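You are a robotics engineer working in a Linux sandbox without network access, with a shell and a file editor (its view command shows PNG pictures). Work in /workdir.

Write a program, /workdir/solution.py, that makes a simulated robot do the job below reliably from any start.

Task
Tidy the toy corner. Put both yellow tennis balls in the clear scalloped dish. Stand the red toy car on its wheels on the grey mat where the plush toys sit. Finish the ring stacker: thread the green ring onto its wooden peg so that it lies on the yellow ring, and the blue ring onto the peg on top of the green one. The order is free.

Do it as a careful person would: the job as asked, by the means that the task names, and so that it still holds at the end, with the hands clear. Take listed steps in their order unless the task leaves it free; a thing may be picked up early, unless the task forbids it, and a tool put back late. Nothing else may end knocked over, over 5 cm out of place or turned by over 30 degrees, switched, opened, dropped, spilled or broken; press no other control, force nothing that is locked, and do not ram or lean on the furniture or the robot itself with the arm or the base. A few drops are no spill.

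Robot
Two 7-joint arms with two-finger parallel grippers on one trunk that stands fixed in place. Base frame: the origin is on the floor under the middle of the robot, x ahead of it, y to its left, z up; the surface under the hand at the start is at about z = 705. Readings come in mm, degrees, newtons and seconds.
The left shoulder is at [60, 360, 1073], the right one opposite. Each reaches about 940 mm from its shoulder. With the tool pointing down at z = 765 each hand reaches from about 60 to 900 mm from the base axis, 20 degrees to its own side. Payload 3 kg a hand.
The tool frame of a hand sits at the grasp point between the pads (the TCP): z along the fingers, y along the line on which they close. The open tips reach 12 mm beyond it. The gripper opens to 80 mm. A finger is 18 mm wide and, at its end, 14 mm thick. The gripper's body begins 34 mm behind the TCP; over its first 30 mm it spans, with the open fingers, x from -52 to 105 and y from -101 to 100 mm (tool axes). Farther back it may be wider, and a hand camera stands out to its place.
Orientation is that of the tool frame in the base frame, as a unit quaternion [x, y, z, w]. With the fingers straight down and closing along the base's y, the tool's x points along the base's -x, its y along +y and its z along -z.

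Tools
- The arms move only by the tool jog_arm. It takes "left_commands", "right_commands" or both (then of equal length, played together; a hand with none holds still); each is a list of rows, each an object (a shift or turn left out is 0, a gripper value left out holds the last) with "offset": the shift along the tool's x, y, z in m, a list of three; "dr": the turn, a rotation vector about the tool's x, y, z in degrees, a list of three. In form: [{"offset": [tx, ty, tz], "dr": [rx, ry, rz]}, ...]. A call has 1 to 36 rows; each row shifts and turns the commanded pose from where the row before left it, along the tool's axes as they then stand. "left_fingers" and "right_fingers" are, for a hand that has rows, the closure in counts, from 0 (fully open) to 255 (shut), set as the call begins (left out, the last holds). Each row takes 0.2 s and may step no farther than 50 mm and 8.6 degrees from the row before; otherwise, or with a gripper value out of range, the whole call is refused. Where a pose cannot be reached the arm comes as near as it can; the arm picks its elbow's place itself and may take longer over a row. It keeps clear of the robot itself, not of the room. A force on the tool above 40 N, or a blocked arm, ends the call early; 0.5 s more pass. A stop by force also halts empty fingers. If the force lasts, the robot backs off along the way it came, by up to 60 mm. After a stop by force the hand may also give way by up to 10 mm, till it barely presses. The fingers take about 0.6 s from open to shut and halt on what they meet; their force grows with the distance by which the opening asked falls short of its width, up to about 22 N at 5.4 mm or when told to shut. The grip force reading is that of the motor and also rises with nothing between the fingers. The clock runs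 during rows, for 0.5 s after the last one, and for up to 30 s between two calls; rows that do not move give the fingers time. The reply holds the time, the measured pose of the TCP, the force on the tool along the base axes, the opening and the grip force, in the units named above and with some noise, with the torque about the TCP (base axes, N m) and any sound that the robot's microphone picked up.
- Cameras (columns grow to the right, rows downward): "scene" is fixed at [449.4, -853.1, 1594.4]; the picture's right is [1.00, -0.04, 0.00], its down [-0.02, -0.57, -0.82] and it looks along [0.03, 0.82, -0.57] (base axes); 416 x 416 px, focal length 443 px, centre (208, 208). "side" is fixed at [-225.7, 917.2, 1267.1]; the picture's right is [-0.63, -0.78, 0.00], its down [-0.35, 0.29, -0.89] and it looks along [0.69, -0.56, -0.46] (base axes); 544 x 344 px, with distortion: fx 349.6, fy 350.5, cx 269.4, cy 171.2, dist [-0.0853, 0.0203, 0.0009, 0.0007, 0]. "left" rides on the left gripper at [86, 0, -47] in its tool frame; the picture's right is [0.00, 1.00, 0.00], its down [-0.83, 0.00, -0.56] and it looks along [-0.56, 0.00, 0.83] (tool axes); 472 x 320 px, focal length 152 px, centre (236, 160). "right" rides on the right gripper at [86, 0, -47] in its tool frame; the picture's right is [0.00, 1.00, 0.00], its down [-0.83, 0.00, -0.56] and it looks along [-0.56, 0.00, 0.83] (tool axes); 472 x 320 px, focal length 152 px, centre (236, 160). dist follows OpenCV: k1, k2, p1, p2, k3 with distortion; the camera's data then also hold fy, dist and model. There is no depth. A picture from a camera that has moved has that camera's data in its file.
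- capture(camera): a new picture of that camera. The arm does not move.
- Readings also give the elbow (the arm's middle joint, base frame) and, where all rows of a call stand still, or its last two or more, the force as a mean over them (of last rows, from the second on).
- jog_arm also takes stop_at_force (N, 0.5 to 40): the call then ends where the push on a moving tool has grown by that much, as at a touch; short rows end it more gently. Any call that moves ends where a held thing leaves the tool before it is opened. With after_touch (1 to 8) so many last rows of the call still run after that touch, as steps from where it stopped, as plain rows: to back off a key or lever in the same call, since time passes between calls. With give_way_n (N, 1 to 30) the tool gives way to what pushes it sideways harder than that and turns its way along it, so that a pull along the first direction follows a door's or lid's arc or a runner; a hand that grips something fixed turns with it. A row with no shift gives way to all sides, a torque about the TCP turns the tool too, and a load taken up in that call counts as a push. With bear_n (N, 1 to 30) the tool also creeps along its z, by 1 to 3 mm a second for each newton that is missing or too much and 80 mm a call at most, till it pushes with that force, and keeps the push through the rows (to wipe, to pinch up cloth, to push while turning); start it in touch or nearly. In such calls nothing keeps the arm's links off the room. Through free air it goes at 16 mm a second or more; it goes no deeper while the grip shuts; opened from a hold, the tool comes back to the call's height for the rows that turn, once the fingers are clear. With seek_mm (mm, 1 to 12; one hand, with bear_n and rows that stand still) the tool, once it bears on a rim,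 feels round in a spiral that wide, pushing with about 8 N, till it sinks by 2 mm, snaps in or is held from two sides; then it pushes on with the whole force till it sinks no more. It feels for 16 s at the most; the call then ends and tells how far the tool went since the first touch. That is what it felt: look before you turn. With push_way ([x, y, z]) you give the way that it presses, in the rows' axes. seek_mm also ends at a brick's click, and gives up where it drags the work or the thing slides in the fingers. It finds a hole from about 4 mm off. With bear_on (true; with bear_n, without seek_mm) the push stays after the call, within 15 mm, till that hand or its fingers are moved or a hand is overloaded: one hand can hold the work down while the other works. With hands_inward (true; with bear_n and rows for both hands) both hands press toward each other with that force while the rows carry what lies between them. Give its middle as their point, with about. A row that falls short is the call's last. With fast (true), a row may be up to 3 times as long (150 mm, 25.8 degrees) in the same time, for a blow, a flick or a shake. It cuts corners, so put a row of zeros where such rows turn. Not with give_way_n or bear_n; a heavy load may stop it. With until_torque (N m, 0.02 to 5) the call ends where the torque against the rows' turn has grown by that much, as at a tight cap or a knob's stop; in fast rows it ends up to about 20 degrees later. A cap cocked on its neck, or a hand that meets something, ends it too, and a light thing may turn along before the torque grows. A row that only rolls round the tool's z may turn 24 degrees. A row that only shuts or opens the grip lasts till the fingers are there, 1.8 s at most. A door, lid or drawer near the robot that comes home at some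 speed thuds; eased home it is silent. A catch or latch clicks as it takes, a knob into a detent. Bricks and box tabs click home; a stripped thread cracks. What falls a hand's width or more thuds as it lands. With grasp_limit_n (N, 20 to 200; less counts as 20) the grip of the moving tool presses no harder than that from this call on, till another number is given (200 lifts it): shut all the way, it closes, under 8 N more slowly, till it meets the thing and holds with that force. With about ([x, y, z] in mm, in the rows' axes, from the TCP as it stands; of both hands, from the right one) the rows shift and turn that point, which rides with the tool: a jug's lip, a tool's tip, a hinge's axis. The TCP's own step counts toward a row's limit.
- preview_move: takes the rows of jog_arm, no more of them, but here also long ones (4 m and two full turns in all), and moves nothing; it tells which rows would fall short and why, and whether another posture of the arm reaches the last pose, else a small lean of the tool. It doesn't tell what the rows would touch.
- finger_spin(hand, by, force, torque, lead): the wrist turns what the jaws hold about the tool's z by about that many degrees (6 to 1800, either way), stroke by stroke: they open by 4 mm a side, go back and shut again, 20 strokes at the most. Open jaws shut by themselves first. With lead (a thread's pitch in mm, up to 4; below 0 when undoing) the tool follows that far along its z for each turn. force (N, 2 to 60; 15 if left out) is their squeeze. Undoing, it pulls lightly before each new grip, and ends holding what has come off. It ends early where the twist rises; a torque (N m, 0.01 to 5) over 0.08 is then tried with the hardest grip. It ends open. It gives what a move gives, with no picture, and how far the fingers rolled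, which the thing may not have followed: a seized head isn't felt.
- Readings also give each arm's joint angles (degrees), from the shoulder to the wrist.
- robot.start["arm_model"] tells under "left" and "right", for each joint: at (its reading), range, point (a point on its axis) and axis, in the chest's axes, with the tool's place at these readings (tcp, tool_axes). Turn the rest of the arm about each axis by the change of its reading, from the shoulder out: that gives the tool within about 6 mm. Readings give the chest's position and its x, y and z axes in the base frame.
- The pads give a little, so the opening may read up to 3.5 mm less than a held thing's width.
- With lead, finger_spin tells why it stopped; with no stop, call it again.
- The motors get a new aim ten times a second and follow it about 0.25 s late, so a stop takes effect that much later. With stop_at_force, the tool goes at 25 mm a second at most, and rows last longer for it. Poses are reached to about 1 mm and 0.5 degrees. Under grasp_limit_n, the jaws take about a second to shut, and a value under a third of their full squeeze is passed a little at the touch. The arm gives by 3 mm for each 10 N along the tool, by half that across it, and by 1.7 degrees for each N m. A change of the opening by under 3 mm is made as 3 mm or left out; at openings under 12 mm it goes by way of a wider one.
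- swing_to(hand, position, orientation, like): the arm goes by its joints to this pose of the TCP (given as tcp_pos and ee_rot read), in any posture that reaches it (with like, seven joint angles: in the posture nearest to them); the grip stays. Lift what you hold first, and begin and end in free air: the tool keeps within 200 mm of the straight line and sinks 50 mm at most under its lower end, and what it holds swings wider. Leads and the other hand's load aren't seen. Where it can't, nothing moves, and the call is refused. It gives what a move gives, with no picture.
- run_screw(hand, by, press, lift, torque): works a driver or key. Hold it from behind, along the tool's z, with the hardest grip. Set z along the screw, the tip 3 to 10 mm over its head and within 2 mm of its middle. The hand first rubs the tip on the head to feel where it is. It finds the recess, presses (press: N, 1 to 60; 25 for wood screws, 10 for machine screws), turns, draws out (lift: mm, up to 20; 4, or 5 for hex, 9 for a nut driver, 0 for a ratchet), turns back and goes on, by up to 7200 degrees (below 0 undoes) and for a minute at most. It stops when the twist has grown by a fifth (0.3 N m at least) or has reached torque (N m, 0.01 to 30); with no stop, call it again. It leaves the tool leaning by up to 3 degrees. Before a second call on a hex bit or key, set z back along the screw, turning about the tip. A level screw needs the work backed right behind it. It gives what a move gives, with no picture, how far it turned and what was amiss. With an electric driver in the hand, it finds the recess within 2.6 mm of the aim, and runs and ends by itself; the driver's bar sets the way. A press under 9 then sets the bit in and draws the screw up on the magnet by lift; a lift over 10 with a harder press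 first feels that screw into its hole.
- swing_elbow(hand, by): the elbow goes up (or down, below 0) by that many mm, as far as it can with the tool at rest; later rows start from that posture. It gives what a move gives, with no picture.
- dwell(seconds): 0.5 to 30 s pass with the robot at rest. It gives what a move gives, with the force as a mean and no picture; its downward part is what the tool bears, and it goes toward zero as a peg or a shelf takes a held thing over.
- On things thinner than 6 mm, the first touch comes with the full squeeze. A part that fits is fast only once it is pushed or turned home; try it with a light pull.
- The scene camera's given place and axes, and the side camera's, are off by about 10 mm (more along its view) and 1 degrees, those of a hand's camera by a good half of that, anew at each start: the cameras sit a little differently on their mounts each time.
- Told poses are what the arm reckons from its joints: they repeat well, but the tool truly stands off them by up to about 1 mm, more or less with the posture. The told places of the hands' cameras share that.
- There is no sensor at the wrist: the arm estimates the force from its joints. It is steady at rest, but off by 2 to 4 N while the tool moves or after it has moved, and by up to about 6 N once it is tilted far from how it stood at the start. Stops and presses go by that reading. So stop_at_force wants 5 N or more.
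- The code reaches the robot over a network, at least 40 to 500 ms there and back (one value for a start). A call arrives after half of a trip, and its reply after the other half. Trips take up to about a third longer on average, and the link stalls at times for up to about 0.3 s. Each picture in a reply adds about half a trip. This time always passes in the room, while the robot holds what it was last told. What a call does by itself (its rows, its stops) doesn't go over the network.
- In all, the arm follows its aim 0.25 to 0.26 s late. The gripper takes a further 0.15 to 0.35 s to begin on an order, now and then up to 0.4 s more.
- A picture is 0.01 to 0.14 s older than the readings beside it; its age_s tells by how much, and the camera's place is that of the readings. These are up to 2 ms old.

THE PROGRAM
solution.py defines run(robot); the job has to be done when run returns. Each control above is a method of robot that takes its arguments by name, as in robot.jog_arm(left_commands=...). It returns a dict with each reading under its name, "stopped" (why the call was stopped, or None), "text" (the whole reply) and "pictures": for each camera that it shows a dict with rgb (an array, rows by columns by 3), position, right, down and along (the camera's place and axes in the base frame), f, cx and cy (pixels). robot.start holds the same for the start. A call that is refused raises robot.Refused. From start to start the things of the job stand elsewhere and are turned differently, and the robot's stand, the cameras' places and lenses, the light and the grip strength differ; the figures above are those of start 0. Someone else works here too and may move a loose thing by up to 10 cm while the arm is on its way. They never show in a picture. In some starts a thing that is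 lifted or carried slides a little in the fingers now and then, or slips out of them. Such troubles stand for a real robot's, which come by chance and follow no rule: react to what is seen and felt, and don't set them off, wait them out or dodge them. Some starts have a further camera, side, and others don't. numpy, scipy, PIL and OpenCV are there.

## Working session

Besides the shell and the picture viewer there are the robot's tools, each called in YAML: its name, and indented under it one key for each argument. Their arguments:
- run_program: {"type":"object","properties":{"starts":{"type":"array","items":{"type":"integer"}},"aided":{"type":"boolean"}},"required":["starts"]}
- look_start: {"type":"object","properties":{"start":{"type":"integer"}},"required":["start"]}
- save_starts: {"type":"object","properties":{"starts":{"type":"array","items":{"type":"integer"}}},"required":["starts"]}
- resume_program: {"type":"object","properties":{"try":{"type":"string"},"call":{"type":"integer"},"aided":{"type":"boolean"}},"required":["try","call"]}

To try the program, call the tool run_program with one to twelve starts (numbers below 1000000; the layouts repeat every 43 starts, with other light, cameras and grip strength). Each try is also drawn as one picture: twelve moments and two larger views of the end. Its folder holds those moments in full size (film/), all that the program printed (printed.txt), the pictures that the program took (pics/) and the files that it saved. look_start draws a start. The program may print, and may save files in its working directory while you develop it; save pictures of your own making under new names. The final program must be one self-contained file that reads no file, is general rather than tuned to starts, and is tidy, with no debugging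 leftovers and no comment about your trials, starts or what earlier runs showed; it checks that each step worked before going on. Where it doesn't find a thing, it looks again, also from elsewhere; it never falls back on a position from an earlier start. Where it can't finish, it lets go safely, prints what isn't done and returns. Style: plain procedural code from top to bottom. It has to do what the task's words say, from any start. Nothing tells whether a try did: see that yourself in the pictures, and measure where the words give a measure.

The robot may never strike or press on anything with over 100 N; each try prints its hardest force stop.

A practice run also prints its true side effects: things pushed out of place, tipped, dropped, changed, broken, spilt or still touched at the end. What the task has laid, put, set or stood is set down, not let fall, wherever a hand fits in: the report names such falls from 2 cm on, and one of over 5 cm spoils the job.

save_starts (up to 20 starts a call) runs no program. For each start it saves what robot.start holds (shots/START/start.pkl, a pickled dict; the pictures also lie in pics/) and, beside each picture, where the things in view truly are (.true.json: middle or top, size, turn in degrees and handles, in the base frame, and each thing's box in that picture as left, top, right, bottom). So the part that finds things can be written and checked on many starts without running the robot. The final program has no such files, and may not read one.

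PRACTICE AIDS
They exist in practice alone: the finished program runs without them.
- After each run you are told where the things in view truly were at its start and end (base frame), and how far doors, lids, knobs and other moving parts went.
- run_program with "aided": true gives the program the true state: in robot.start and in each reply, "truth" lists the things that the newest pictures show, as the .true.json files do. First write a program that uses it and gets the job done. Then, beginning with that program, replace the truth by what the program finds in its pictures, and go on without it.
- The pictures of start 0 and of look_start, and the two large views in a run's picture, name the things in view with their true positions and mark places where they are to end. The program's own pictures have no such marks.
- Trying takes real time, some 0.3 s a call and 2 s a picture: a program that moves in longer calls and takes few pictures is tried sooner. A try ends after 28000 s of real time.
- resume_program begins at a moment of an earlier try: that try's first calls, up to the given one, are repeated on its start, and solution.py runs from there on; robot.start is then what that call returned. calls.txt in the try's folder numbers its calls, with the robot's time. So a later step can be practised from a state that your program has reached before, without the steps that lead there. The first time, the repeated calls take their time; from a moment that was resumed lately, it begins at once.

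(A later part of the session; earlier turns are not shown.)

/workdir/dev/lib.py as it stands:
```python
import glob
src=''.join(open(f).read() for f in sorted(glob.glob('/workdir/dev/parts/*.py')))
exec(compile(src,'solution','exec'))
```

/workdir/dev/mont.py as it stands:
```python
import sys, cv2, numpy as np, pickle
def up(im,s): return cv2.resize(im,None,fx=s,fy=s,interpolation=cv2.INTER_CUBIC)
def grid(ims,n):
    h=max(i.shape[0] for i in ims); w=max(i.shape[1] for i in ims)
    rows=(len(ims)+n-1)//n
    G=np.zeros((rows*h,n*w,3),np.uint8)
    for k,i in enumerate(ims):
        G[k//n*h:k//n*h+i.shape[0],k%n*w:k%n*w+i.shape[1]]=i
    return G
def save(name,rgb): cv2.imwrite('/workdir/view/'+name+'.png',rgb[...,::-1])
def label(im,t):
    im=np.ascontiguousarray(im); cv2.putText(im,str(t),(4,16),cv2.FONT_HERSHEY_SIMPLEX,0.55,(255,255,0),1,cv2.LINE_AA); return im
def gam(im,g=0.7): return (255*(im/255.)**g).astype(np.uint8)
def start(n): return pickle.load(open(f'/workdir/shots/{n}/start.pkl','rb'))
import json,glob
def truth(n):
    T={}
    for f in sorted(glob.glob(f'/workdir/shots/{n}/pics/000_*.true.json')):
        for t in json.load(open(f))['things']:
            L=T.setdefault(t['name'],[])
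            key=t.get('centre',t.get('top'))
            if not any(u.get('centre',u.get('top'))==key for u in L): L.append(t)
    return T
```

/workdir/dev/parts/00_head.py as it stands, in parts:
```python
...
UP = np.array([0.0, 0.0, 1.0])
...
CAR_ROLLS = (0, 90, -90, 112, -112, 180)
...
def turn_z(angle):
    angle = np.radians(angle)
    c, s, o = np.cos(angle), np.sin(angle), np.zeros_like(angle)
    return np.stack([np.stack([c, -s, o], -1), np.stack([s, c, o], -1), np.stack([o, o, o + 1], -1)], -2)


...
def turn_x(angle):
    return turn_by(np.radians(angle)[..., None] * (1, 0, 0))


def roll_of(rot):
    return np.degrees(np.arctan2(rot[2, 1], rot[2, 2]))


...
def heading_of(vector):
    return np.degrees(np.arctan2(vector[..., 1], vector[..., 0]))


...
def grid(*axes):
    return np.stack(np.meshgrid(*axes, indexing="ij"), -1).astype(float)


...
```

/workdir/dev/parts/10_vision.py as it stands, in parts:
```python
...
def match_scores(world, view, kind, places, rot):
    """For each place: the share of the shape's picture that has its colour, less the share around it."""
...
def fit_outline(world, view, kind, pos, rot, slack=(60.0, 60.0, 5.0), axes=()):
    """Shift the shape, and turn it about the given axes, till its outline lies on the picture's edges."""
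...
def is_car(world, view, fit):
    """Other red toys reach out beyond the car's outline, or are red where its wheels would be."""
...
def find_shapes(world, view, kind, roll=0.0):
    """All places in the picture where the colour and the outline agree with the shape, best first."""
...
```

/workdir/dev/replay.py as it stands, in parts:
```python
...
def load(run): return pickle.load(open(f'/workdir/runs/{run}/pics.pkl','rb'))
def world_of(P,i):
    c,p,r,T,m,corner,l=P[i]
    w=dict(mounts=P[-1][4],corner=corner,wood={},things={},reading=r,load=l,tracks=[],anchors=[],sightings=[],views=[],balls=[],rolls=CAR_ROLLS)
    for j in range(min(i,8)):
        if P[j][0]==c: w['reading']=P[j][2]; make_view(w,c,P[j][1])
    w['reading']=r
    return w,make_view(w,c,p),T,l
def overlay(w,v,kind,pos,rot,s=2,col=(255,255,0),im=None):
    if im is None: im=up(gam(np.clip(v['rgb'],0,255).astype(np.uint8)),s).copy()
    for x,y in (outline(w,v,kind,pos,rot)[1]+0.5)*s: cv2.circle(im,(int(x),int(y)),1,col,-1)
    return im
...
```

run_program:
  starts: [1,4,6,8,9,10]
  aided: true

```text
start 1: the program ran to its end; ended at 211 s after 88 calls; force stops 0; side effects: none; picture: runs/035_start1/film.png
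truly, at the start (base frame, mm): tennis ball middle [491.0, 268.0, 738.0], turned 142.0 degrees; clear scalloped dish middle [525.0, -105.0, 720.0], turned -113.0 degrees; tennis ball middle [320.0, 45.0, 738.0], turned -98.0 degrees; toy car middle [771.0, -117.0, 736.0], turned 64.0 degrees; grey top top [865.0, 208.0, 705.0], turned -90.0 degrees; green stacking ring middle [290.0, -300.0, 714.0], turned -7.0 degrees; ring stacker middle [698.0, -360.0, 776.0], turned 44.0 degrees; blue stacking ring middle [543.0, -378.0, 714.0], turned 98.0 degrees; yellow stacking ring middle [698.0, -360.0, 766.0], turned 44.0 degrees; orange stacking ring middle [698.0, -360.0, 748.0], turned 44.0 degrees; red stacking ring middle [698.0, -360.0, 730.0], turned 44.0 degrees; red cube block middle [630.0, -590.0, 721.0], turned -90.0 degrees; rear wheels of the red toy car middle [755.0, -150.0, 721.0], turned to 0.0 degrees (shut 0.0, open 360.0); blue cylinder block middle [608.0, -643.0, 724.0], turned -73.0 degrees
truly, at the end (base frame, mm): tennis ball middle [491.0, 268.0, 738.0], turned 142.0 degrees; clear scalloped dish middle [525.0, -105.0, 720.0], turned -113.0 degrees; tennis ball middle [320.0, 45.0, 738.0], turned -98.0 degrees; toy car middle [758.0, 135.0, 736.0], turned 72.0 degrees; grey top top [865.0, 208.0, 705.0], turned -90.0 degrees; green stacking ring middle [290.0, -300.0, 714.0], turned -7.0 degrees; ring stacker middle [698.0, -360.0, 776.0], turned 44.0 degrees; blue stacking ring middle [543.0, -378.0, 714.0], turned 98.0 degrees
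truly, parts that move: rear wheels of the red toy car turns from 0 (shut) to 360 (open) degrees: 0 at the start, -996.8 to 0 on the way, -995.9 at the end; shape sorter lid turns from 0 (shut) to 115 (open) degrees: -0 at the start, -0 to -0 on the way, -0 at the end; front wheels of the red toy car turns from 0 (shut) to 360 (open) degrees: 0 at the start, -70.4 to 194 on the way, 193.7 at the end
t65 grasp car right place True (0.2s)
t72 TOPPLE -60 at [ 780. -116.  789.]
t80 carry place None (0.3s)
t87 plan_pick car@[ 769. -200.  736.] NONE (0.3s)
t108 grasp car right place True (0.9s)
t116 TOPPLE -57 at [ 827. -115.  789.]
t124 carry place None (0.4s)
t131 plan_pick car@[ 831. -170.  736.] NONE (0.3s)
t148 grasp car right place False (0.9s)
t164 grasp car right place True (0.9s)
end t211 pics 20 cpu 50

start 4: the program ran to its end; ended at 409 s after 171 calls; force stops 0; side effects: car tipped; picture: runs/035_start4/film.png
truly, at the start (base frame, mm): tennis ball middle [520.0, 314.0, 738.0], turned 160.0 degrees; clear scalloped dish middle [615.0, 0.0, 720.0], turned 180.0 degrees; tennis ball middle [367.0, 57.0, 738.0], turned -143.0 degrees; toy car middle [921.0, 127.0, 736.0], turned -94.0 degrees; grey top top [915.0, 409.0, 705.0], turned -90.0 degrees; green stacking ring middle [456.0, -315.0, 714.0], turned 10.0 degrees; ring stacker middle [888.0, -196.0, 776.0], turned -15.0 degrees; blue stacking ring middle [590.0, -178.0, 714.0], turned -88.0 degrees; red cube block middle [680.0, -390.0, 721.0], turned -90.0 degrees; blue cylinder block middle [658.0, -443.0, 724.0], turned -73.0 degrees; yellow stacking ring middle [888.0, -196.0, 766.0], turned -15.0 degrees; shape sorter lid middle [813.0, -465.0, 794.0], turned to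 -0.0 degrees (shut 0.0, open 115.0); orange stacking ring middle [888.0, -196.0, 748.0], turned -15.0 degrees; red stacking ring middle [888.0, -196.0, 730.0], turned -15.0 degrees; yellow triangle block middle [685.0, -493.0, 724.0], turned -56.0 degrees; shape sorter box middle [815.0, -465.0, 747.0], turned -90.0 degrees
truly, at the end (base frame, mm): tennis ball middle [520.0, 314.0, 738.0], turned 160.0 degrees; clear scalloped dish middle [615.0, 0.0, 720.0], turned 180.0 degrees; tennis ball middle [367.0, 57.0, 738.0], turned -143.0 degrees; toy car middle [712.0, 165.0, 736.0], turned 42.0 degrees; grey top top [915.0, 409.0, 705.0], turned -90.0 degrees; green stacking ring middle [456.0, -315.0, 714.0], turned 10.0 degrees; ring stacker middle [888.0, -196.0, 776.0], turned -15.0 degrees; blue stacking ring middle [590.0, -178.0, 714.0], turned -88.0 degrees
truly, parts that move: shape sorter lid turns from 0 (shut) to 115 (open) degrees: -0 at the start, -0 to -0 on the way, -0 at the end; left birch drawer slides from 0 (shut) to 304 (open) mm: 0 at the start, 0 to 0 on the way, 0 at the end; front wheels of the red toy car turns from 0 (shut) to 360 (open) degrees: -0 at the start, -329 to -0 on the way, -30.6 at the end; rear wheels of the red toy car turns from 0 (shut) to 360 (open) degrees: -0 at the start, -141.7 to 448.3 on the way, 448.3 at the end; top grey drawer slides from 0 (shut) to 296 (open) mm: 0 at the start, 0 to 0 on the way, 0 at the end
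t63 grasp car left drag True (0.2s)
t93 grasp car left place True (0.3s)
t100 TOPPLE -57 at [777. 225. 789.]
t108 carry place None (0.2s)
t140 grasp car left roll True (0.9s)
LAID, roll seen 0 False
t194 grasp car left roll True (2.8s)
t197 STOP jog_arm car z36 the held thing left the tool; the commanded pose i
t227 grasp car left drag False (0.9s)
t245 grasp car left drag False (0.9s)
t263 grasp car left drag False (0.9s)
t280 grasp car left drag False (1.0s)
t297 grasp car left drag False (0.8s)
t315 grasp car left drag False (0.9s)
t333 grasp car left drag False (1.0s)
t351 grasp car left drag False (1.0s)
t369 grasp car left drag False (0.9s)
t386 grasp car left drag False (1.0s)
t404 grasp car left drag False (1.0s)
Not done: the red car is not on the mat
end t409 pics 42 cpu 104

start 6: the program ran to its end; ended at 440 s after 185 calls; force stops 0; side effects: none; picture: runs/035_start6/film.png
truly, at the start (base frame, mm): tennis ball middle [625.0, 467.0, 738.0], turned 175.0 degrees; clear scalloped dish middle [487.0, 159.0, 720.0], turned 132.0 degrees; tennis ball middle [338.0, 554.0, 738.0], turned 109.0 degrees; toy car middle [941.0, 192.0, 736.0], turned 87.0 degrees; grey top top [865.0, 459.0, 705.0], turned -90.0 degrees; green stacking ring middle [354.0, -137.0, 714.0], turned -160.0 degrees; ring stacker middle [838.0, -49.0, 776.0], turned -128.0 degrees; blue stacking ring middle [682.0, -142.0, 714.0], turned 76.0 degrees
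truly, at the end (base frame, mm): tennis ball middle [625.0, 467.0, 738.0], turned 175.0 degrees; clear scalloped dish middle [465.0, 161.0, 720.0], turned 130.0 degrees; tennis ball middle [338.0, 554.0, 738.0], turned 109.0 degrees; toy car middle [808.0, 387.0, 736.0], turned 66.0 degrees; grey top top [865.0, 459.0, 705.0], turned -90.0 degrees; green stacking ring middle [354.0, -137.0, 714.0], turned -160.0 degrees; ring stacker middle [838.0, -49.0, 776.0], turned -128.0 degrees; blue stacking ring middle [682.0, -142.0, 714.0], turned 76.0 degrees; green hexagon block middle [608.0, -499.0, 724.0], turned -39.0 degrees
truly, parts that move: left birch drawer slides from 0 (shut) to 304 (open) mm: 0 at the start, 0 to 0 on the way, 0 at the end; shape sorter lid turns from 0 (shut) to 115 (open) degrees: -0 at the start, -0 to -0 on the way, -0 at the end; front wheels of the red toy car turns from 0 (shut) to 360 (open) degrees: -0 at the start, -99.2 to 1006.2 on the way, 1004.6 at the end; rear wheels of the red toy car turns from 0 (shut) to 360 (open) degrees: -0 at the start, -405.1 to 273.6 on the way, -200.6 at the end
t58 grasp car left drag True (0.2s)
t86 grasp car left place True (0.5s)
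t93 TOPPLE -57 at [784. 257. 789.]
t100 carry place None (0.2s)
t129 grasp car left drag True (1.3s)
t158 grasp car left drag True (1.3s)
t174 approach car FAILED (4.1s)
t203 grasp car left roll True (2.5s)
t213 plan_pick car@[737. 185. 736.] NONE (0.3s)
t235 grasp car left place True (1.2s)
t242 TOPPLE 57 at [707. 173. 789.]
t249 carry place None (0.2s)
t275 grasp car left roll False (0.9s)
LAID, roll seen 0 True
t275 plan_pick car@[635. 104. 736.] NONE (0.3s)
t297 grasp car left place True (1.3s)
t301 STOP jog_arm car z93 the held thing left the tool; the commanded pose i
t301 carry place None (1.0s)
t332 grasp car left place True (1.3s)
t336 STOP jog_arm car z91 the held thing left the tool; the commanded pose i
t336 carry place None (1.1s)
t360 grasp car left place False (0.9s)
t374 grasp car left place False (1.0s)
t387 grasp car left place False (1.0s)
t401 grasp car left place False (1.0s)
t417 grasp car left place True (1.0s)
Not done: the red car is not on the mat
end t440 pics 47 cpu 127

start 8: the program ran to its end; ended at 340 s after 142 calls; force stops 0; side effects: none; picture: runs/035_start8/film.png
truly, at the start (base frame, mm): tennis ball middle [504.0, 658.0, 738.0], turned 97.0 degrees; clear scalloped dish middle [500.0, 354.0, 720.0], turned -90.0 degrees; tennis ball middle [260.0, 619.0, 738.0], turned 42.0 degrees; toy car middle [951.0, 227.0, 736.0], turned 100.0 degrees; grey top top [865.0, 558.0, 705.0], turned -90.0 degrees; green stacking ring middle [366.0, 72.0, 714.0], turned 41.0 degrees; ring stacker middle [782.0, -1.0, 776.0], turned -47.0 degrees; blue stacking ring middle [486.0, 180.0, 714.0], turned -173.0 degrees
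truly, at the end (base frame, mm): tennis ball middle [504.0, 658.0, 738.0], turned 97.0 degrees; clear scalloped dish middle [500.0, 354.0, 720.0], turned -90.0 degrees; tennis ball middle [260.0, 619.0, 738.0], turned 42.0 degrees; toy car middle [797.0, 487.0, 736.0], turned -117.0 degrees; grey top top [865.0, 558.0, 705.0], turned -90.0 degrees; green stacking ring middle [366.0, 72.0, 714.0], turned 41.0 degrees; ring stacker middle [782.0, -1.0, 776.0], turned -47.0 degrees; blue stacking ring middle [486.0, 180.0, 714.0], turned -173.0 degrees; glockenspiel mallet middle [512.0, -570.0, 713.0], turned -90.0 degrees
truly, parts that move: shape sorter lid turns from 0 (shut) to 115 (open) degrees: -0 at the start, -0 to -0 on the way, -0 at the end; rear wheels of the red toy car turns from 0 (shut) to 360 (open) degrees: 0 at the start, 0 to 463 on the way, 387.3 at the end; front wheels of the red toy car turns from 0 (shut) to 360 (open) degrees: 0 at the start, -161.2 to 0.3 on the way, -160.4 at the end
t61 grasp car left drag True (0.2s)
t91 grasp car left place True (0.4s)
t98 TOPPLE -58 at [773. 271. 789.]
t106 carry place None (0.2s)
t127 forget car@[770. 272. 736.] (0.0s)
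t151 grasp car left roll True (0.9s)
t179 forget car@[695. 504. 736.] (0.0s)
t226 grasp car left roll True (1.0s)
t280 grasp car left roll False (1.9s)
LAID, roll seen 0 True
t298 grasp car left roll False (2.1s)
LAID, roll seen 0 True
t317 grasp car left place True (0.9s)
end t340 pics 36 cpu 84

start 9: the program ran to its end; ended at 276 s after 112 calls; force stops 0; side effects: none; picture: runs/035_start9/film.png
truly, at the start (base frame, mm): tennis ball middle [611.0, 319.0, 738.0], turned -33.0 degrees; clear scalloped dish middle [550.0, -87.0, 720.0], turned -90.0 degrees; tennis ball middle [478.0, 170.0, 738.0], turned 44.0 degrees; toy car middle [925.0, -134.0, 736.0], turned -46.0 degrees; grey top top [915.0, 308.0, 705.0], turned -90.0 degrees; green stacking ring middle [353.0, -101.0, 714.0], turned 153.0 degrees; ring stacker middle [682.0, -289.0, 776.0], turned -13.0 degrees; blue stacking ring middle [530.0, -427.0, 714.0], turned -90.0 degrees; yellow stacking ring middle [682.0, -289.0, 766.0], turned -13.0 degrees; orange stacking ring middle [682.0, -289.0, 748.0], turned -13.0 degrees; red stacking ring middle [682.0, -289.0, 730.0], turned -13.0 degrees; red cube block middle [680.0, -490.0, 721.0], turned -90.0 degrees; blue cylinder block middle [658.0, -543.0, 724.0], turned -73.0 degrees; shape sorter lid middle [813.0, -565.0, 794.0], turned to -0.0 degrees (shut 0.0, open 115.0); rear wheels of the red toy car middle [900.0, -108.0, 721.0], turned to -0.0 degrees (shut 0.0, open 360.0); front wheels of the red toy car middle [950.0, -160.0, 721.0], turned to -0.0 degrees (shut 0.0, open 360.0)
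truly, at the end (base frame, mm): tennis ball middle [611.0, 319.0, 738.0], turned -33.0 degrees; clear scalloped dish middle [550.0, -87.0, 720.0], turned -90.0 degrees; tennis ball middle [478.0, 170.0, 738.0], turned 44.0 degrees; toy car middle [846.0, 280.0, 736.0], turned 16.0 degrees; grey top top [915.0, 308.0, 705.0], turned -90.0 degrees; green stacking ring middle [353.0, -101.0, 714.0], turned 153.0 degrees; ring stacker middle [682.0, -289.0, 776.0], turned -13.0 degrees; blue stacking ring middle [530.0, -427.0, 714.0], turned -90.0 degrees
truly, parts that move: shape sorter lid turns from 0 (shut) to 115 (open) degrees: -0 at the start, -0 to -0 on the way, -0 at the end; rear wheels of the red toy car turns from 0 (shut) to 360 (open) degrees: -0 at the start, -840 to 9.4 on the way, -840 at the end; front wheels of the red toy car turns from 0 (shut) to 360 (open) degrees: -0 at the start, -330.9 to 726.2 on the way, 726 at the end
t64 grasp car right drag True (0.2s)
t98 grasp car left place True (0.2s)
t105 TOPPLE -57 at [816. -16. 789.]
t113 carry place None (0.5s)
t120 plan_pick car@[879. -30. 736.] NONE (0.3s)
t157 grasp car right drag True (0.9s)
t191 grasp car right shift True (1.0s)
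t198 TOPPLE 59 at [816. -90. 789.]
t205 carry shift None (0.3s)
t212 plan_pick car@[785. -43. 736.] NONE (0.4s)
t245 grasp car left place True (0.9s)
end t276 pics 24 cpu 66

start 10: the program ran to its end; ended at 221 s after 89 calls; force stops 0; side effects: none; picture: runs/035_start10/film.png
truly, at the start (base frame, mm): tennis ball middle [581.0, 607.0, 738.0], turned 41.0 degrees; clear scalloped dish middle [550.0, 367.0, 720.0], turned -90.0 degrees; tennis ball middle [402.0, 593.0, 738.0], turned -92.0 degrees; toy car middle [916.0, 232.0, 736.0], turned -131.0 degrees; grey top top [915.0, 509.0, 705.0], turned -90.0 degrees; green stacking ring middle [372.0, 76.0, 714.0], turned -71.0 degrees; ring stacker middle [686.0, 56.0, 776.0], turned 85.0 degrees; blue stacking ring middle [565.0, -49.0, 714.0], turned -8.0 degrees; yellow stacking ring middle [686.0, 56.0, 766.0], turned 85.0 degrees; orange stacking ring middle [686.0, 56.0, 748.0], turned 85.0 degrees
truly, at the end (base frame, mm): tennis ball middle [581.0, 607.0, 738.0], turned 41.0 degrees; clear scalloped dish middle [547.0, 369.0, 720.0], turned -89.0 degrees; tennis ball middle [402.0, 593.0, 738.0], turned -92.0 degrees; toy car middle [856.0, 435.0, 736.0], turned -155.0 degrees; grey top top [915.0, 509.0, 705.0], turned -90.0 degrees; green stacking ring middle [372.0, 76.0, 714.0], turned -71.0 degrees; ring stacker middle [686.0, 56.0, 776.0], turned 85.0 degrees; blue stacking ring middle [565.0, -49.0, 714.0], turned -8.0 degrees
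truly, parts that move: left birch drawer slides from 0 (shut) to 304 (open) mm: 0 at the start, 0 to 0 on the way, 0 at the end; shape sorter lid turns from 0 (shut) to 115 (open) degrees: -0 at the start, -0 to -0 on the way, -0 at the end; front wheels of the red toy car turns from 0 (shut) to 360 (open) degrees: -0 at the start, -3.1 to 886.3 on the way, 883.1 at the end; rear wheels of the red toy car turns from 0 (shut) to 360 (open) degrees: -0 at the start, -225.8 to 294.2 on the way, -221.6 at the end
t66 grasp car left drag True (0.2s)
t100 grasp car left place True (0.3s)
t107 TOPPLE -60 at [813. 256. 789.]
t114 carry place None (0.2s)
t121 plan_pick car@[786. 296. 736.] NONE (0.3s)
t143 grasp car left place True (1.0s)
t150 TOPPLE 58 at [750. 290. 789.]
t158 carry place None (0.2s)
t165 plan_pick car@[727. 260. 736.] NONE (0.3s)
t185 grasp car left place True (1.1s)
end t221 pics 20 cpu 46
```

```bash
cd /workdir/runs; sed -n '/TOPPLE/,$p' 035_start4/log.txt | cut -c1-210 | sed -n '10,75p' | grep -v swing_to
```

```text
      moved toy car [781.0, 217.0, 736.0] -> [744.0, 152.0, 736.0]
t116 plan_pick car@[743. 152. 736.] left roll c10.7 head 77 lean 40 -> [743. 152. 736.] (0.3s)
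t116 plan_pick car@[743. 152. 736.] left roll c10.7 head 77 lean 40 -> [743. 152. 736.] (0.3s)
 #51 look 13 left ma(q0.63 d275)@[710. 185. 705.] di(q0.41 d301)[-1.  -2.2] ca(q1.00 d234)[-0.6 -0.6]y-0 r0 ba(q0.86 d397)[-1.  -0.3]
t125 plan_pick car@[743. 151. 736.] left roll c9.9 head 77 lean 40 -> [743. 151. 736.] (0.3s)
  #52 t128 jog_arm l 1  p [762.7  78.1 863.5] q [37, 65, -12, 51, -27, 79, -64]  F [0.5, 1.0, -0.2] w 80.2  
  #53 t129 jog_arm l 1 80 p [762.8  78.2 863.6] q [37, 65, -12, 51, -27, 79, -64]  F [0.5, 0.9, -0.4] w 55.1  
  #54 t134 jog_arm l 21  p [762.9  78.7 761.4] q [35, 79, -12, 39, -27, 77, -62]  F [0.1, 0.3, -1.3] w 55.1  
 #55 look 14 left ma(q0.42 d183)@[710. 185. 705.] ca(q0.76 d135)[-0.8 -0.7]y0 r0
  #56 t138 jog_arm l 10  p [770.6 108.8 726.1] q [33, 82, -12, 38, -27, 74, -62]  F [1.2, -1.5, -0.7] w 55.1  
  #57 t140 jog_arm l 1 255 p [770.4 109.1 725.6] q [33, 82, -12, 39, -27, 74, -62]  F [1.1, -1.5, -0.2] w 31.9  
t140 grasp car left roll True (0.9s)
  #58 t146 jog_arm l 26  p [788.1 183.8 776.9] q [-15, 72, 34, 62, 10, 61, -108]  F [-1.8, -0.2, 2.0] w 31.9  
  #59 t148 jog_arm l 1 80 p [788.  183.7 777.2] q [-15, 72, 34, 62, 10, 61, -108]  F [-2.0, 0.3, 1.7] w 55.1  
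  #60 t150 jog_arm l 10  p [795.8 216.1 913.9] q [-20, 59, 36, 65, 11, 70, -104]  F [-2.0, 1.2, 1.4] w 55.1  
 #61 look 15 left st(q0.71 d541)[-1.1  1.6] ba(q0.38 d536)[-0.8 -0.4]
      moved toy car [744.0, 152.0, 736.0] -> [752.0, 215.0, 734.0]
LAID, roll seen 0 False
 #63 look 16 left ma(q0.32 d283)@[710. 185. 705.] di(q0.49 d356)[-1.1 -2. ] st(q0.45 d486)[-1.1  1.7] gr(q0.48 d670)[-0.2 -0.2]
 #66 look 17 left ma(q0.59 d353)@[710. 185. 705.] di(q0.54 d406)[-1.1 -2.1] ca(q0.86 d322)[-1.4  2.1]y0 r-112tilt112 ba(q0.88 d415)[-1.1 -0.1] ba(q0.68 d527)[-0.8 -0.2]
t164 check_on car True (4.4s)
t164 plan_pick car@[751. 217. 736.] left roll c4.6 head 94 lean 48 -> [751. 217. 736.] (0.5s)
  #67 t168 jog_arm l 1 0 p [756.7 251.6 957.5] q [-1, 34, 3, 89, 38, 61, 72]  F [-1.1, 0.7, 1.4] w 80.2  
 #71 look 18 left st(q0.77 d605)[-1.1  1.6] ca(q0.69 d206)[-2.9  4.4]y-3 r-112tilt112 ba(q0.66 d469)[-0.7 -0.3]
t176 plan_pick car@[749. 219. 736.] left roll c3.6 head 91 lean 48 -> [749. 219. 736.] (0.5s)
  #72 t180 jog_arm l 1  p [712.3 256.8 907.5] q [-19, 35, 21, 101, 46, 56, -120]  F [-1.0, 0.1, 1.4] w 80.2  
  #73 t181 jog_arm l 1 80 p [712.3 256.7 907.4] q [-19, 35, 21, 101, 46, 56, -120]  F [-1.0, 0.2, 1.2] w 55.1  
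  #74 t186 jog_arm l 21  p [712.3 257.4 806.1] q [-18, 47, 21, 98, 46, 50, -127]  F [-1.6, 0.1, 2.8] w 55.1  
 #75 look 19 left ca(q0.81 d158)[-3.5  7.7]y-2 r-112tilt112 ba?(q0.47 d579)[-75.7 -70.9]
  #76 t192 jog_arm l 10  p [712.9 223.4 773.2] q [-15, 51, 21, 96, 48, 45, -128]  F [-0.8, 0.5, 3.1] w 55.1  
  #77 t194 jog_arm l 1 255 p [712.9 223.3 773. ] q [-15, 51, 21, 96, 48, 45, -128]  F [-0.9, 0.4, 3.0] w 31.5  
t194 grasp car left roll True (2.8s)
  #78 t197 jog_arm l 28  p [712.5 216.5 778. ] q [-12, 49, 19, 98, 47, 43, -124]  F [-0.9, 0.5, 1.8] w 0.0 stopped in row 3 (left hand): the held thing left the tool; the commanded pose is now the measured one 
t197 STOP jog_arm car z36 the held thing left the tool; the commanded pose i
t197 glide short by [-3.8 91.3 24.9] (0.0s)
  #79 t198 jog_arm l 1 80 p [712.5 216.5 778. ] q [-12, 49, 19, 98, 47, 43, -124]  F [-0.9, 0.5, 1.8] w 54.3  
  #80 t201 jog_arm l 10  p [710.9 251.6 913.3] q [-16, 33, 19, 103, 44, 53, -117]  F [-1.0, -0.1, 2.2] w 54.3  
  #81 t204 dwell r   p [ 360.  -500.  1095.2] q [-28, -41, 2, 152, 2, 68, -27]  F [-1.2, 0.0, 0.6] w 80.2  
 #82 look 20 left st(q0.79 d606)[-1.   1.7] ca(q0.79 d247)[-1.6  1.9]y1 r-90tilt90 ba(q0.58 d481)[-0.9 -0.4]
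      moved toy car [752.0, 215.0, 734.0] -> [712.0, 165.0, 736.0]
t204 plan_pick car@[710. 167. 736.] left drag c16.7 head 13 lean 20 -> [705. 230. 736.] (1.1s)
  #83 t210 jog_arm l 1 0 p [711.  251.4 913.2] q [-16, 33, 19, 103, 44, 53, -117]  F [-0.9, -0.1, 2.3] w 80.2  
 #85 look 21 left ma(q0.70 d309)@[710. 185. 705.] di(q0.63 d376)[-0.9 -2.2] st(q0.62 d478)[-1.1  1.6] ca(q0.63 d282)[-2.2  0.5]y-0 r-90tilt90
t213 plan_pick car@[710. 165. 736.] left drag c16.3 head 12 lean 20 -> [705. 230. 736.] (1.1s)
  #86 t217 jog_arm l 1  p [730.  175.3 917.9] q [28, 29, -12, 108, -9, 26, -143]  F [1.0, 0.0, 0.2] w 80.2  
  #87 t218 jog_arm l 1 80 p [730.  175.3 917.9] q [28, 29, -12, 108, -9, 26, -143]  F [0.9, 0.0, 0.2] w 55.1  
  #88 t224 jog_arm l 21  p [730.6 175.2 817. ] q [26, 41, -11, 106, -10, 17, -140]  F [0.6, -0.5, 1.0] w 55.1  
 #89 look 22 left ma(q0.56 d214)@[710. 184. 705.] di(q0.37 d311)[-0.7 -2.3]
  #90 t227 jog_arm l 7  p [729.1 175.5 918.1] q [27, 29, -11, 108, -9, 26, -143]  F [0.3, -0.4, -0.3] w 55.1  
t227 grasp car left drag False (0.9s)
t227 plan_pick car@[710. 165. 736.] left drag c16.0 head 12 lean 20 -> [705. 230. 736.] (1.2s)
  #91 t230 jog_arm l 1 0 p [729.2 175.4 918.1] q [27, 29, -11, 108, -9, 26, -143]  F [0.2, -0.4, -0.1] w 80.2  
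 #93 look 23 left ma(q0.71 d309)@[710. 185. 705.] di(q0.61 d374)[-0.5 -2.3] st(q0.62 d474)[-1.1  1.5] ca(q0.64 d282)[-2.1  0.7]y-1 r-90tilt90
t231 plan_pick car@[710. 166. 736.] left drag c16.1 head 11 lean 20 -> [705. 215. 736.] (1.1s)
  #94 t235 jog_arm l 1  p [730.8 174.9 917.2] q [26, 30, -11, 107, -9, 26, -144]  F [0.7, -1.2, 0.4] w 80.2  
  #95 t237 jog_arm l 1 80 p [730.8 175.1 917.2] q [26, 30, -11, 107, -9, 26, -144]  F [0.7, -1.2, 0.3] w 55.1  
```

```bash
cd /workdir/runs; sed -n '/t297 grasp/,$p' 035_start6/log.txt | cut -c1-200 | grep -v swing_to | head -60
```

```text
t297 grasp car left place True (1.3s)
  #125 t301 jog_arm l 15  p [637.9 104.9 805.3] q [29, 37, -5, 108, 5, 36, 11]  F [0.7, -0.9, 0.5] w 0.0 stopped in row 5 (left hand): the held thing left the tool; the commanded pose is now the measu
t301 STOP jog_arm car z93 the held thing left the tool; the commanded pose i
t301 glide short by [ -79.9 -130.2   43.5] (0.0s)
t301 carry place None (1.0s)
  #126 t303 jog_arm l 1 0 p [638.  104.9 805.3] q [29, 37, -5, 108, 5, 36, 11]  F [0.6, -1.0, 0.4] w 79.9  
  #127 t305 jog_arm l 10  p [637.8 104.9 955.7] q [29, 21, -6, 107, 3, 52, 13]  F [0.7, -0.6, -0.7] w 79.9  
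  #128 t308 dwell r   p [ 359.8 -500.1 1094.6] q [-28, -41, 2, 152, 2, 68, -26]  F [-1.3, 1.3, -1.2] w 80.1  
 #129 look 31 left ma(q0.67 d348)@[661. 235. 705.] di(q0.57 d289)[ 2.  -2.2] st(q0.77 d431)[-1.5 -1. ] ca(q0.99 d288)[ 0.3 -0.8]y-0 r0 bl(q0.78 d430)[-2.1 -0.9] ba(q0.62 d460)[-0.4 -0.3]
t308 plan_pick car@[633. 103. 736.] left place c6.5 head 170 lean 0 -> [806. 385. 736.] (2.5s)
 #131 look 32 left ma(q0.56 d295)@[661. 235. 705.] di(q0.45 d229)[ 0.9 -2.4] st(q0.82 d398)[-1.5 -1.1] ca(q0.98 d233)[-0.8 -0.4]y-0 r0 bl(q0.89 d381)[-2.  -0.9]
t316 plan_pick car@[632. 104. 736.] left place c6.7 head 170 lean 0 -> [806. 385. 736.] (1.4s)
  #132 t321 jog_arm l 1  p [635.4 102.3 894.2] q [29, 27, -5, 109, 3, 44, 12]  F [0.5, -0.3, -0.2] w 79.9  
  #133 t326 jog_arm l 21  p [635.1 101.8 793.2] q [28, 38, -4, 108, 4, 34, 11]  F [1.4, 1.9, 1.3] w 79.9  
 #134 look 33 left ca(q0.96 d149)[-0.3 -0.5]y-1 r0 bl(q0.87 d328)[-2.  -0.9]
  #135 t330 jog_arm l 11  p [636.  103.9 742.5] q [28, 44, -4, 106, 6, 30, 10]  F [-1.2, 0.4, 0.5] w 79.9  
  #136 t332 jog_arm l 1 255 p [635.7 103.4 742.5] q [28, 44, -4, 106, 6, 30, 10]  F [-0.9, -0.1, -0.2] w 38.1  
t332 grasp car left place True (1.3s)
  #137 t336 jog_arm l 15  p [652.1 129.4 802.2] q [26, 38, -5, 107, 6, 36, 8]  F [-0.4, -0.3, -0.2] w 0.0 stopped in row 7 (left hand): the held thing left the tool; the commanded pose is now the meas
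t336 STOP jog_arm car z91 the held thing left the tool; the commanded pose i
t336 glide short by [ -65.  -106.    41.7] (0.0s)
t336 carry place None (1.1s)
  #138 t337 jog_arm l 1 0 p [652.1 129.5 802.2] q [26, 38, -5, 107, 6, 36, 8]  F [-0.5, -0.2, -0.5] w 79.4  
  #139 t340 jog_arm l 10  p [652.5 129.8 952. ] q [27, 22, -6, 106, 3, 52, 9]  F [-0.6, 1.4, -0.9] w 79.4  
  #140 t342 dwell r   p [ 359.8 -500.  1094.6] q [-28, -41, 2, 152, 2, 68, -26]  F [0.0, 2.7, -1.0] w 80.1  
 #141 look 34 left ma(q0.68 d333)@[661. 235. 705.] di(q0.64 d288)[ 1.6 -2.1] st(q0.89 d431)[-1.5 -1.1] ca(q0.96 d290)[-0.1 -0.5]y1 r0 bl(q0.80 d436)[-2.  -0.9] ba(q0.65 d433)[-0.5 -0.3]
      moved toy car [633.0, 104.0, 736.0] -> [656.0, 133.0, 736.0]
t342 plan_pick car@[656. 132. 736.] left place c3.1 head 84 lean 35 -> [806. 385. 736.] (1.0s)
 #143 look 35 left ma(q0.71 d298)@[661. 235. 705.] di(q0.44 d322)[ 1.6 -1.6] ca(q0.95 d256)[-0.4 -2.3]y0 r0
t350 plan_pick car@[656. 131. 736.] left place c2.5 head 83 lean 35 -> [806. 385. 736.] (1.0s)
  #144 t353 jog_arm l 1  p [651.8  98.7 889.6] q [38, 39, -8, 91, -28, 70, -51]  F [0.5, 1.5, 0.0] w 79.4  
  #145 t357 jog_arm l 20  p [652.  100.1 790.6] q [37, 49, -7, 89, -30, 62, -47]  F [-0.3, 0.3, 1.4] w 79.4  
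 #146 look 36 left ma(q0.49 d206)@[661. 235. 705.] di(q0.49 d250)[2.1 2.8]
  #147 t360 jog_arm l 7  p [651.4  99.9 889.6] q [37, 38, -7, 92, -29, 69, -50]  F [-0.3, 0.0, -2.5] w 79.4  
t360 grasp car left place False (0.9s)
t360 plan_pick car@[656. 131. 736.] left place c2.5 head 83 lean 35 -> [806. 385. 736.] (1.0s)
 #149 look 37 left ma(q0.71 d301)@[661. 235. 705.] di(q0.51 d322)[ 1.6 -0.6] ca(q0.93 d256)[-0.4 -0.6]y0 r0
t363 plan_pick car@[656. 132. 736.] left place c2.6 head 83 lean 35 -> [806. 385. 736.] (1.0s)
  #150 t366 jog_arm l 1  p [652.3 101.3 889.9] q [37, 38, -7, 91, -29, 69, -50]  F [-0.9, -1.3, -2.2] w 79.4  
  #151 t371 jog_arm l 21  p [651.8 102.1 790.2] q [38, 48, -8, 90, -29, 61, -47]  F [1.8, 1.5, -0.4] w 79.4  
 #152 look 38 left ma(q0.49 d205)@[661. 235. 705.] di(q0.45 d250)[2.1 2.6]
  #153 t374 jog_arm l 7  p [652.1 100.5 888.8] q [38, 38, -8, 91, -29, 69, -51]  F [0.4, 0.5, -1.3] w 79.4  
t374 grasp car left place False (1.0s)
t374 plan_pick car@[656. 132. 736.] left place c2.5 head 83 lean 35 -> [806. 385. 736.] (1.0s)
 #155 look 39 left ma(q0.71 d301)@[661. 235. 705.] di(q0.51 d323)[ 1.6 -0. ] ca(q0.88 d256)[ 0.  -0.8]y-0 r0
t377 plan_pick car@[656. 132. 736.] left place c2.5 head 83 lean 35 -> [806. 385. 736.] (1.0s)
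  #156 t380 jog_arm l 1  p [652.  100.4 889. ] q [43, 39, -14, 92, -25, 68, -53]  F [0.9, -0.3, 0.1] w 79.4  
  #157 t384 jog_arm l 20  p [651.6 102.5 789.8] q [42, 49, -13, 90, -25, 60, -49]  F [0.0, 0.1, -0.5] w 79.4  
 #158 look 40 left ma(q0.49 d204)@[661. 235. 705.] di(q0.49 d249)[2.  2.9]
  #159 t387 jog_arm l 7  p [652.4 100.  889. ] q [42, 39, -13, 92, -25, 68, -53]  F [-0.1, 0.7, -1.1] w 79.4  
t387 grasp car left place False (1.0s)
t387 plan_pick car@[656. 132. 736.] left place c2.4 head 83 lean 35 -> [806. 385. 736.] (1.0s)
 #161 look 41 left ma(q0.72 d300)@[661. 235. 705.] di(q0.51 d322)[1.7 0.3] ca(q0.90 d254)[-0.3 -3.1]y0 r0
t390 plan_pick car@[656. 130. 736.] left place c2.5 head 83 lean 35 -> [806. 385. 736.] (1.0s)
  #162 t393 jog_arm l 1  p [651.3  99.2 889.8] q [42, 39, -13, 92, -26, 68, -52]  F [-0.4, 0.5, 0.1] w 79.4  
  #163 t398 jog_arm l 21  p [651.8  98.4 789.9] q [42, 49, -13, 89, -25, 61, -48]  F [1.8, 0.2, -0.7] w 79.4  
 #164 look 42 left ma(q0.49 d206)@[661. 235. 705.] di(q0.48 d248)[2.3 2.1]
  #165 t401 jog_arm l 7  p [652.1  98.1 889.8] q [43, 39, -13, 91, -25, 69, -53]  F [0.1, -0.6, 0.5] w 79.4  
t401 grasp car left place False (1.0s)
t401 plan_pick car@[656. 132. 736.] left place c2.5 head 83 lean 43 -> [806. 385. 736.] (1.0s)
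```

```bash
cd /workdir/dev; cat > t_carview.py <<'E'
# usage: run idx idx ... : all car fits per roll in those recorded pictures
from replay import *
import lib
def true_car(T):
    u=[u for u in T if u['name']=='toy car']
    if not u: return None
    u=u[0]; c=np.array(u['centre']); W=[x for x in T if 'wheels' in x['name']]
    R=turn_z(u['yaw'])
    if u['tilt']>5 and W:
        ax=np.array(W[0]['axis']); side=np.sign(ax@R[:,1]) if abs(u['tilt']-90)>1 else 0
        z=c-np.array(W[0]['centre']); z-=R[:,0]*(z@R[:,0]); z/=np.linalg.norm(z)
        return c,R@turn_x(np.sign(-z@R[:,1])*u['tilt'] if abs(z@R[:,1])>0.1 else 180.)
    return c,R
if __name__=='__main__':
  P=load(sys.argv[1]); ims=[]
  for i in map(int,sys.argv[2:]):
    w,v,T,l=world_of(P,i-1); tc=true_car(T); print(i,'true',tc[0],round(heading_of(tc[1][:,0])),round(roll_of(tc[1])))
    f=fit_outline(w,v,'car',*tc,axes=[UP])
    if f: print('   from truth',f['pos'],'q%.2f m%.2f'%(f['quality'],match_scores(w,v,'car',f['pos'][None],f['rot'])[0]),is_car(w,v,f))
    for roll in CAR_ROLLS:
        for f in find_shapes(w,v,'car',roll):
            if f['quality']>0.35: print('   ',roll,f['pos'],round(heading_of(f['rot'][:,0])),'q%.2f m%.2f d%.0f'%(f['quality'],f['match'],f['distance']))
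    ims.append(label(overlay(w,v,'car',*tc,1.4),i))
  save('a',mont.grid(ims[:6],2))
E
python3 t_carview.py 035_start6 35 36
```

```text
35 true [656. 133. 736.] 83 0
   from truth [655.9 133.  734. ] q0.93 m0.91 True
    0 [655.6 130.7 735.9] -97 q0.95 m0.92 d256
    180 [656.4 135.5 731.7] 83 q0.66 m0.83 d260
36 true [656. 133. 736.] 83 0
   from truth [657.2 136.1 724.9] q0.69 m0.98 True
    0 [656.9 133.1 725. ] -96 q0.71 m0.98 d168
    180 [655.5 123.5 738. ] 87 q0.61 m0.53 d156
```

View /workdir/view/a.png

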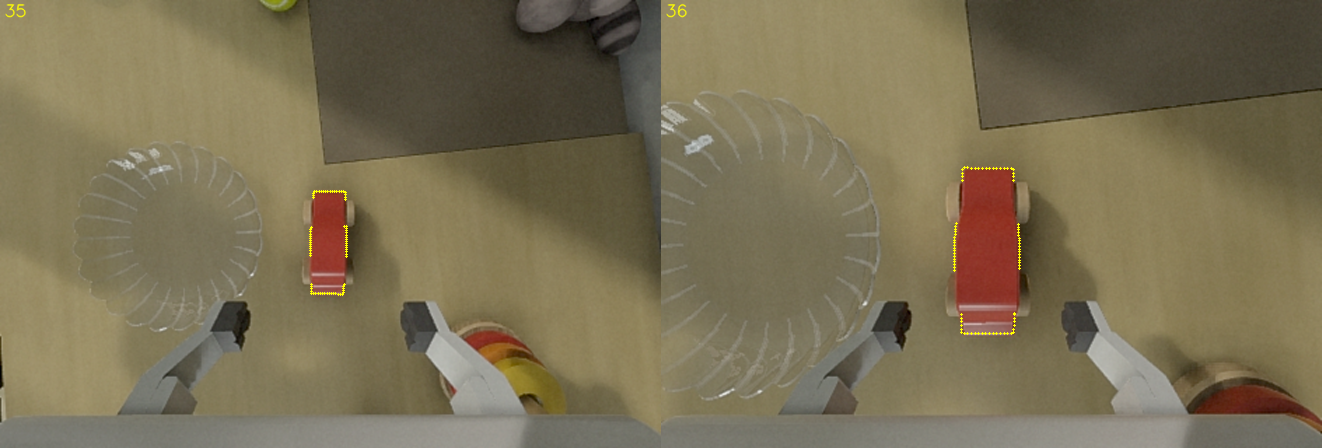

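```bash
cd /workdir/dev; python3 t_carview.py 035_start4 15 16 18 19 21 22
```

```text
15 true [752. 215. 734.] 4 -112
   from truth [747.5 214.6 729.9] q0.43 m0.84 True
    90 [749.3 222.8 735.7] -176 q0.45 m0.57 d195
    -90 [749.4 219.4 731.9] 4 q0.57 m0.57 d200
    112 [750.  218.3 733.4] -176 q0.37 m0.84 d199
    -112 [748.1 215.4 730.6] 4 q0.39 m0.84 d203
16 true [752. 215. 734.] 4 -112
   from truth [750.4 216.5 731.8] q0.85 m0.80 True
    90 [734.5 215.1 746.1] -176 q0.50 m0.70 d238
    90 [ 872.3 -193.7  736.3] -141 q0.48 m0.50 d492
    -90 [751.2 217.7 738. ] 4 q0.48 m0.78 d246
    -90 [ 912.7 -198.   736. ] -52 q0.39 m0.63 d507
    -90 [ 866.6 -183.3  736.2] -175 q0.38 m0.46 d482
    112 [ 910.2 -189.2  735.9] 113 q0.44 m0.68 d500
    -112 [ 913.8 -192.1  735.8] -47 q0.50 m0.65 d503
    180 [ 887.8 -184.4  736. ] 106 q1.00 m0.80 d489
18 true [752. 215. 734.] 4 -112
   from truth [751.  213.4 729.9] q0.70 m0.89 True
    90 [744.8 253.  745.9] 52 q0.39 m0.71 d167
    112 [1153.  -484.4  738.1] 5 q0.57 m0.87 d963
    -112 [750.9 213.6 730.1] 1 q0.69 m0.89 d206
    -112 [1145.5 -467.3  740.7] -170 q0.62 m0.86 d944
19 true [752. 215. 734.] 4 -112
   from truth [750.9 213.5 733.6] q0.81 m0.88 True
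    0 [742.7 216.2 728.5] -171 q0.36 m0.82 d155
    112 [749.5 213.1 733.3] -180 q0.55 m0.87 d158
    -112 [750.9 213.6 733.6] 2 q0.82 m0.88 d158
21 true [712. 165. 736.] 42 -90
   from truth [708.7 165.2 734.5] q0.62 m0.88 True
    0 [658.9 154.9 734.9] 19 q0.40 m0.43 d303
    90 [706.  170.3 732.3] -16 q0.36 m0.86 d285
    90 [ 893.  -178.7  735.4] 139 q0.59 m0.61 d467
    -90 [708.9 165.2 734.8] 42 q0.63 m0.89 d282
    -90 [ 902.8 -182.5  738.5] -14 q0.49 m0.44 d470
    112 [ 894.5 -183.8  734.2] 153 q0.48 m0.64 d472
    -112 [ 876.9 -203.8  724.9] 36 q0.44 m0.56 d490
22 true [712. 165. 736.] 42 -90
   from truth [710.7 164.7 736.4] q0.62 m0.64 True
    90 [699.7 153.9 738. ] -139 q0.53 m0.50 d193
    -90 [710.7 164.7 736.5] 41 q0.62 m0.64 d188
    -90 [681.9 133.5 736.2] -117 q0.35 m0.55 d209
    112 [686.6 169.7 735.8] 107 q0.35 m0.82 d200
    -112 [690.5 154.4 735.7] -77 q0.38 m0.89 d200
    180 [657.3 154.7 736.7] -157 q0.38 m0.68 d219
```

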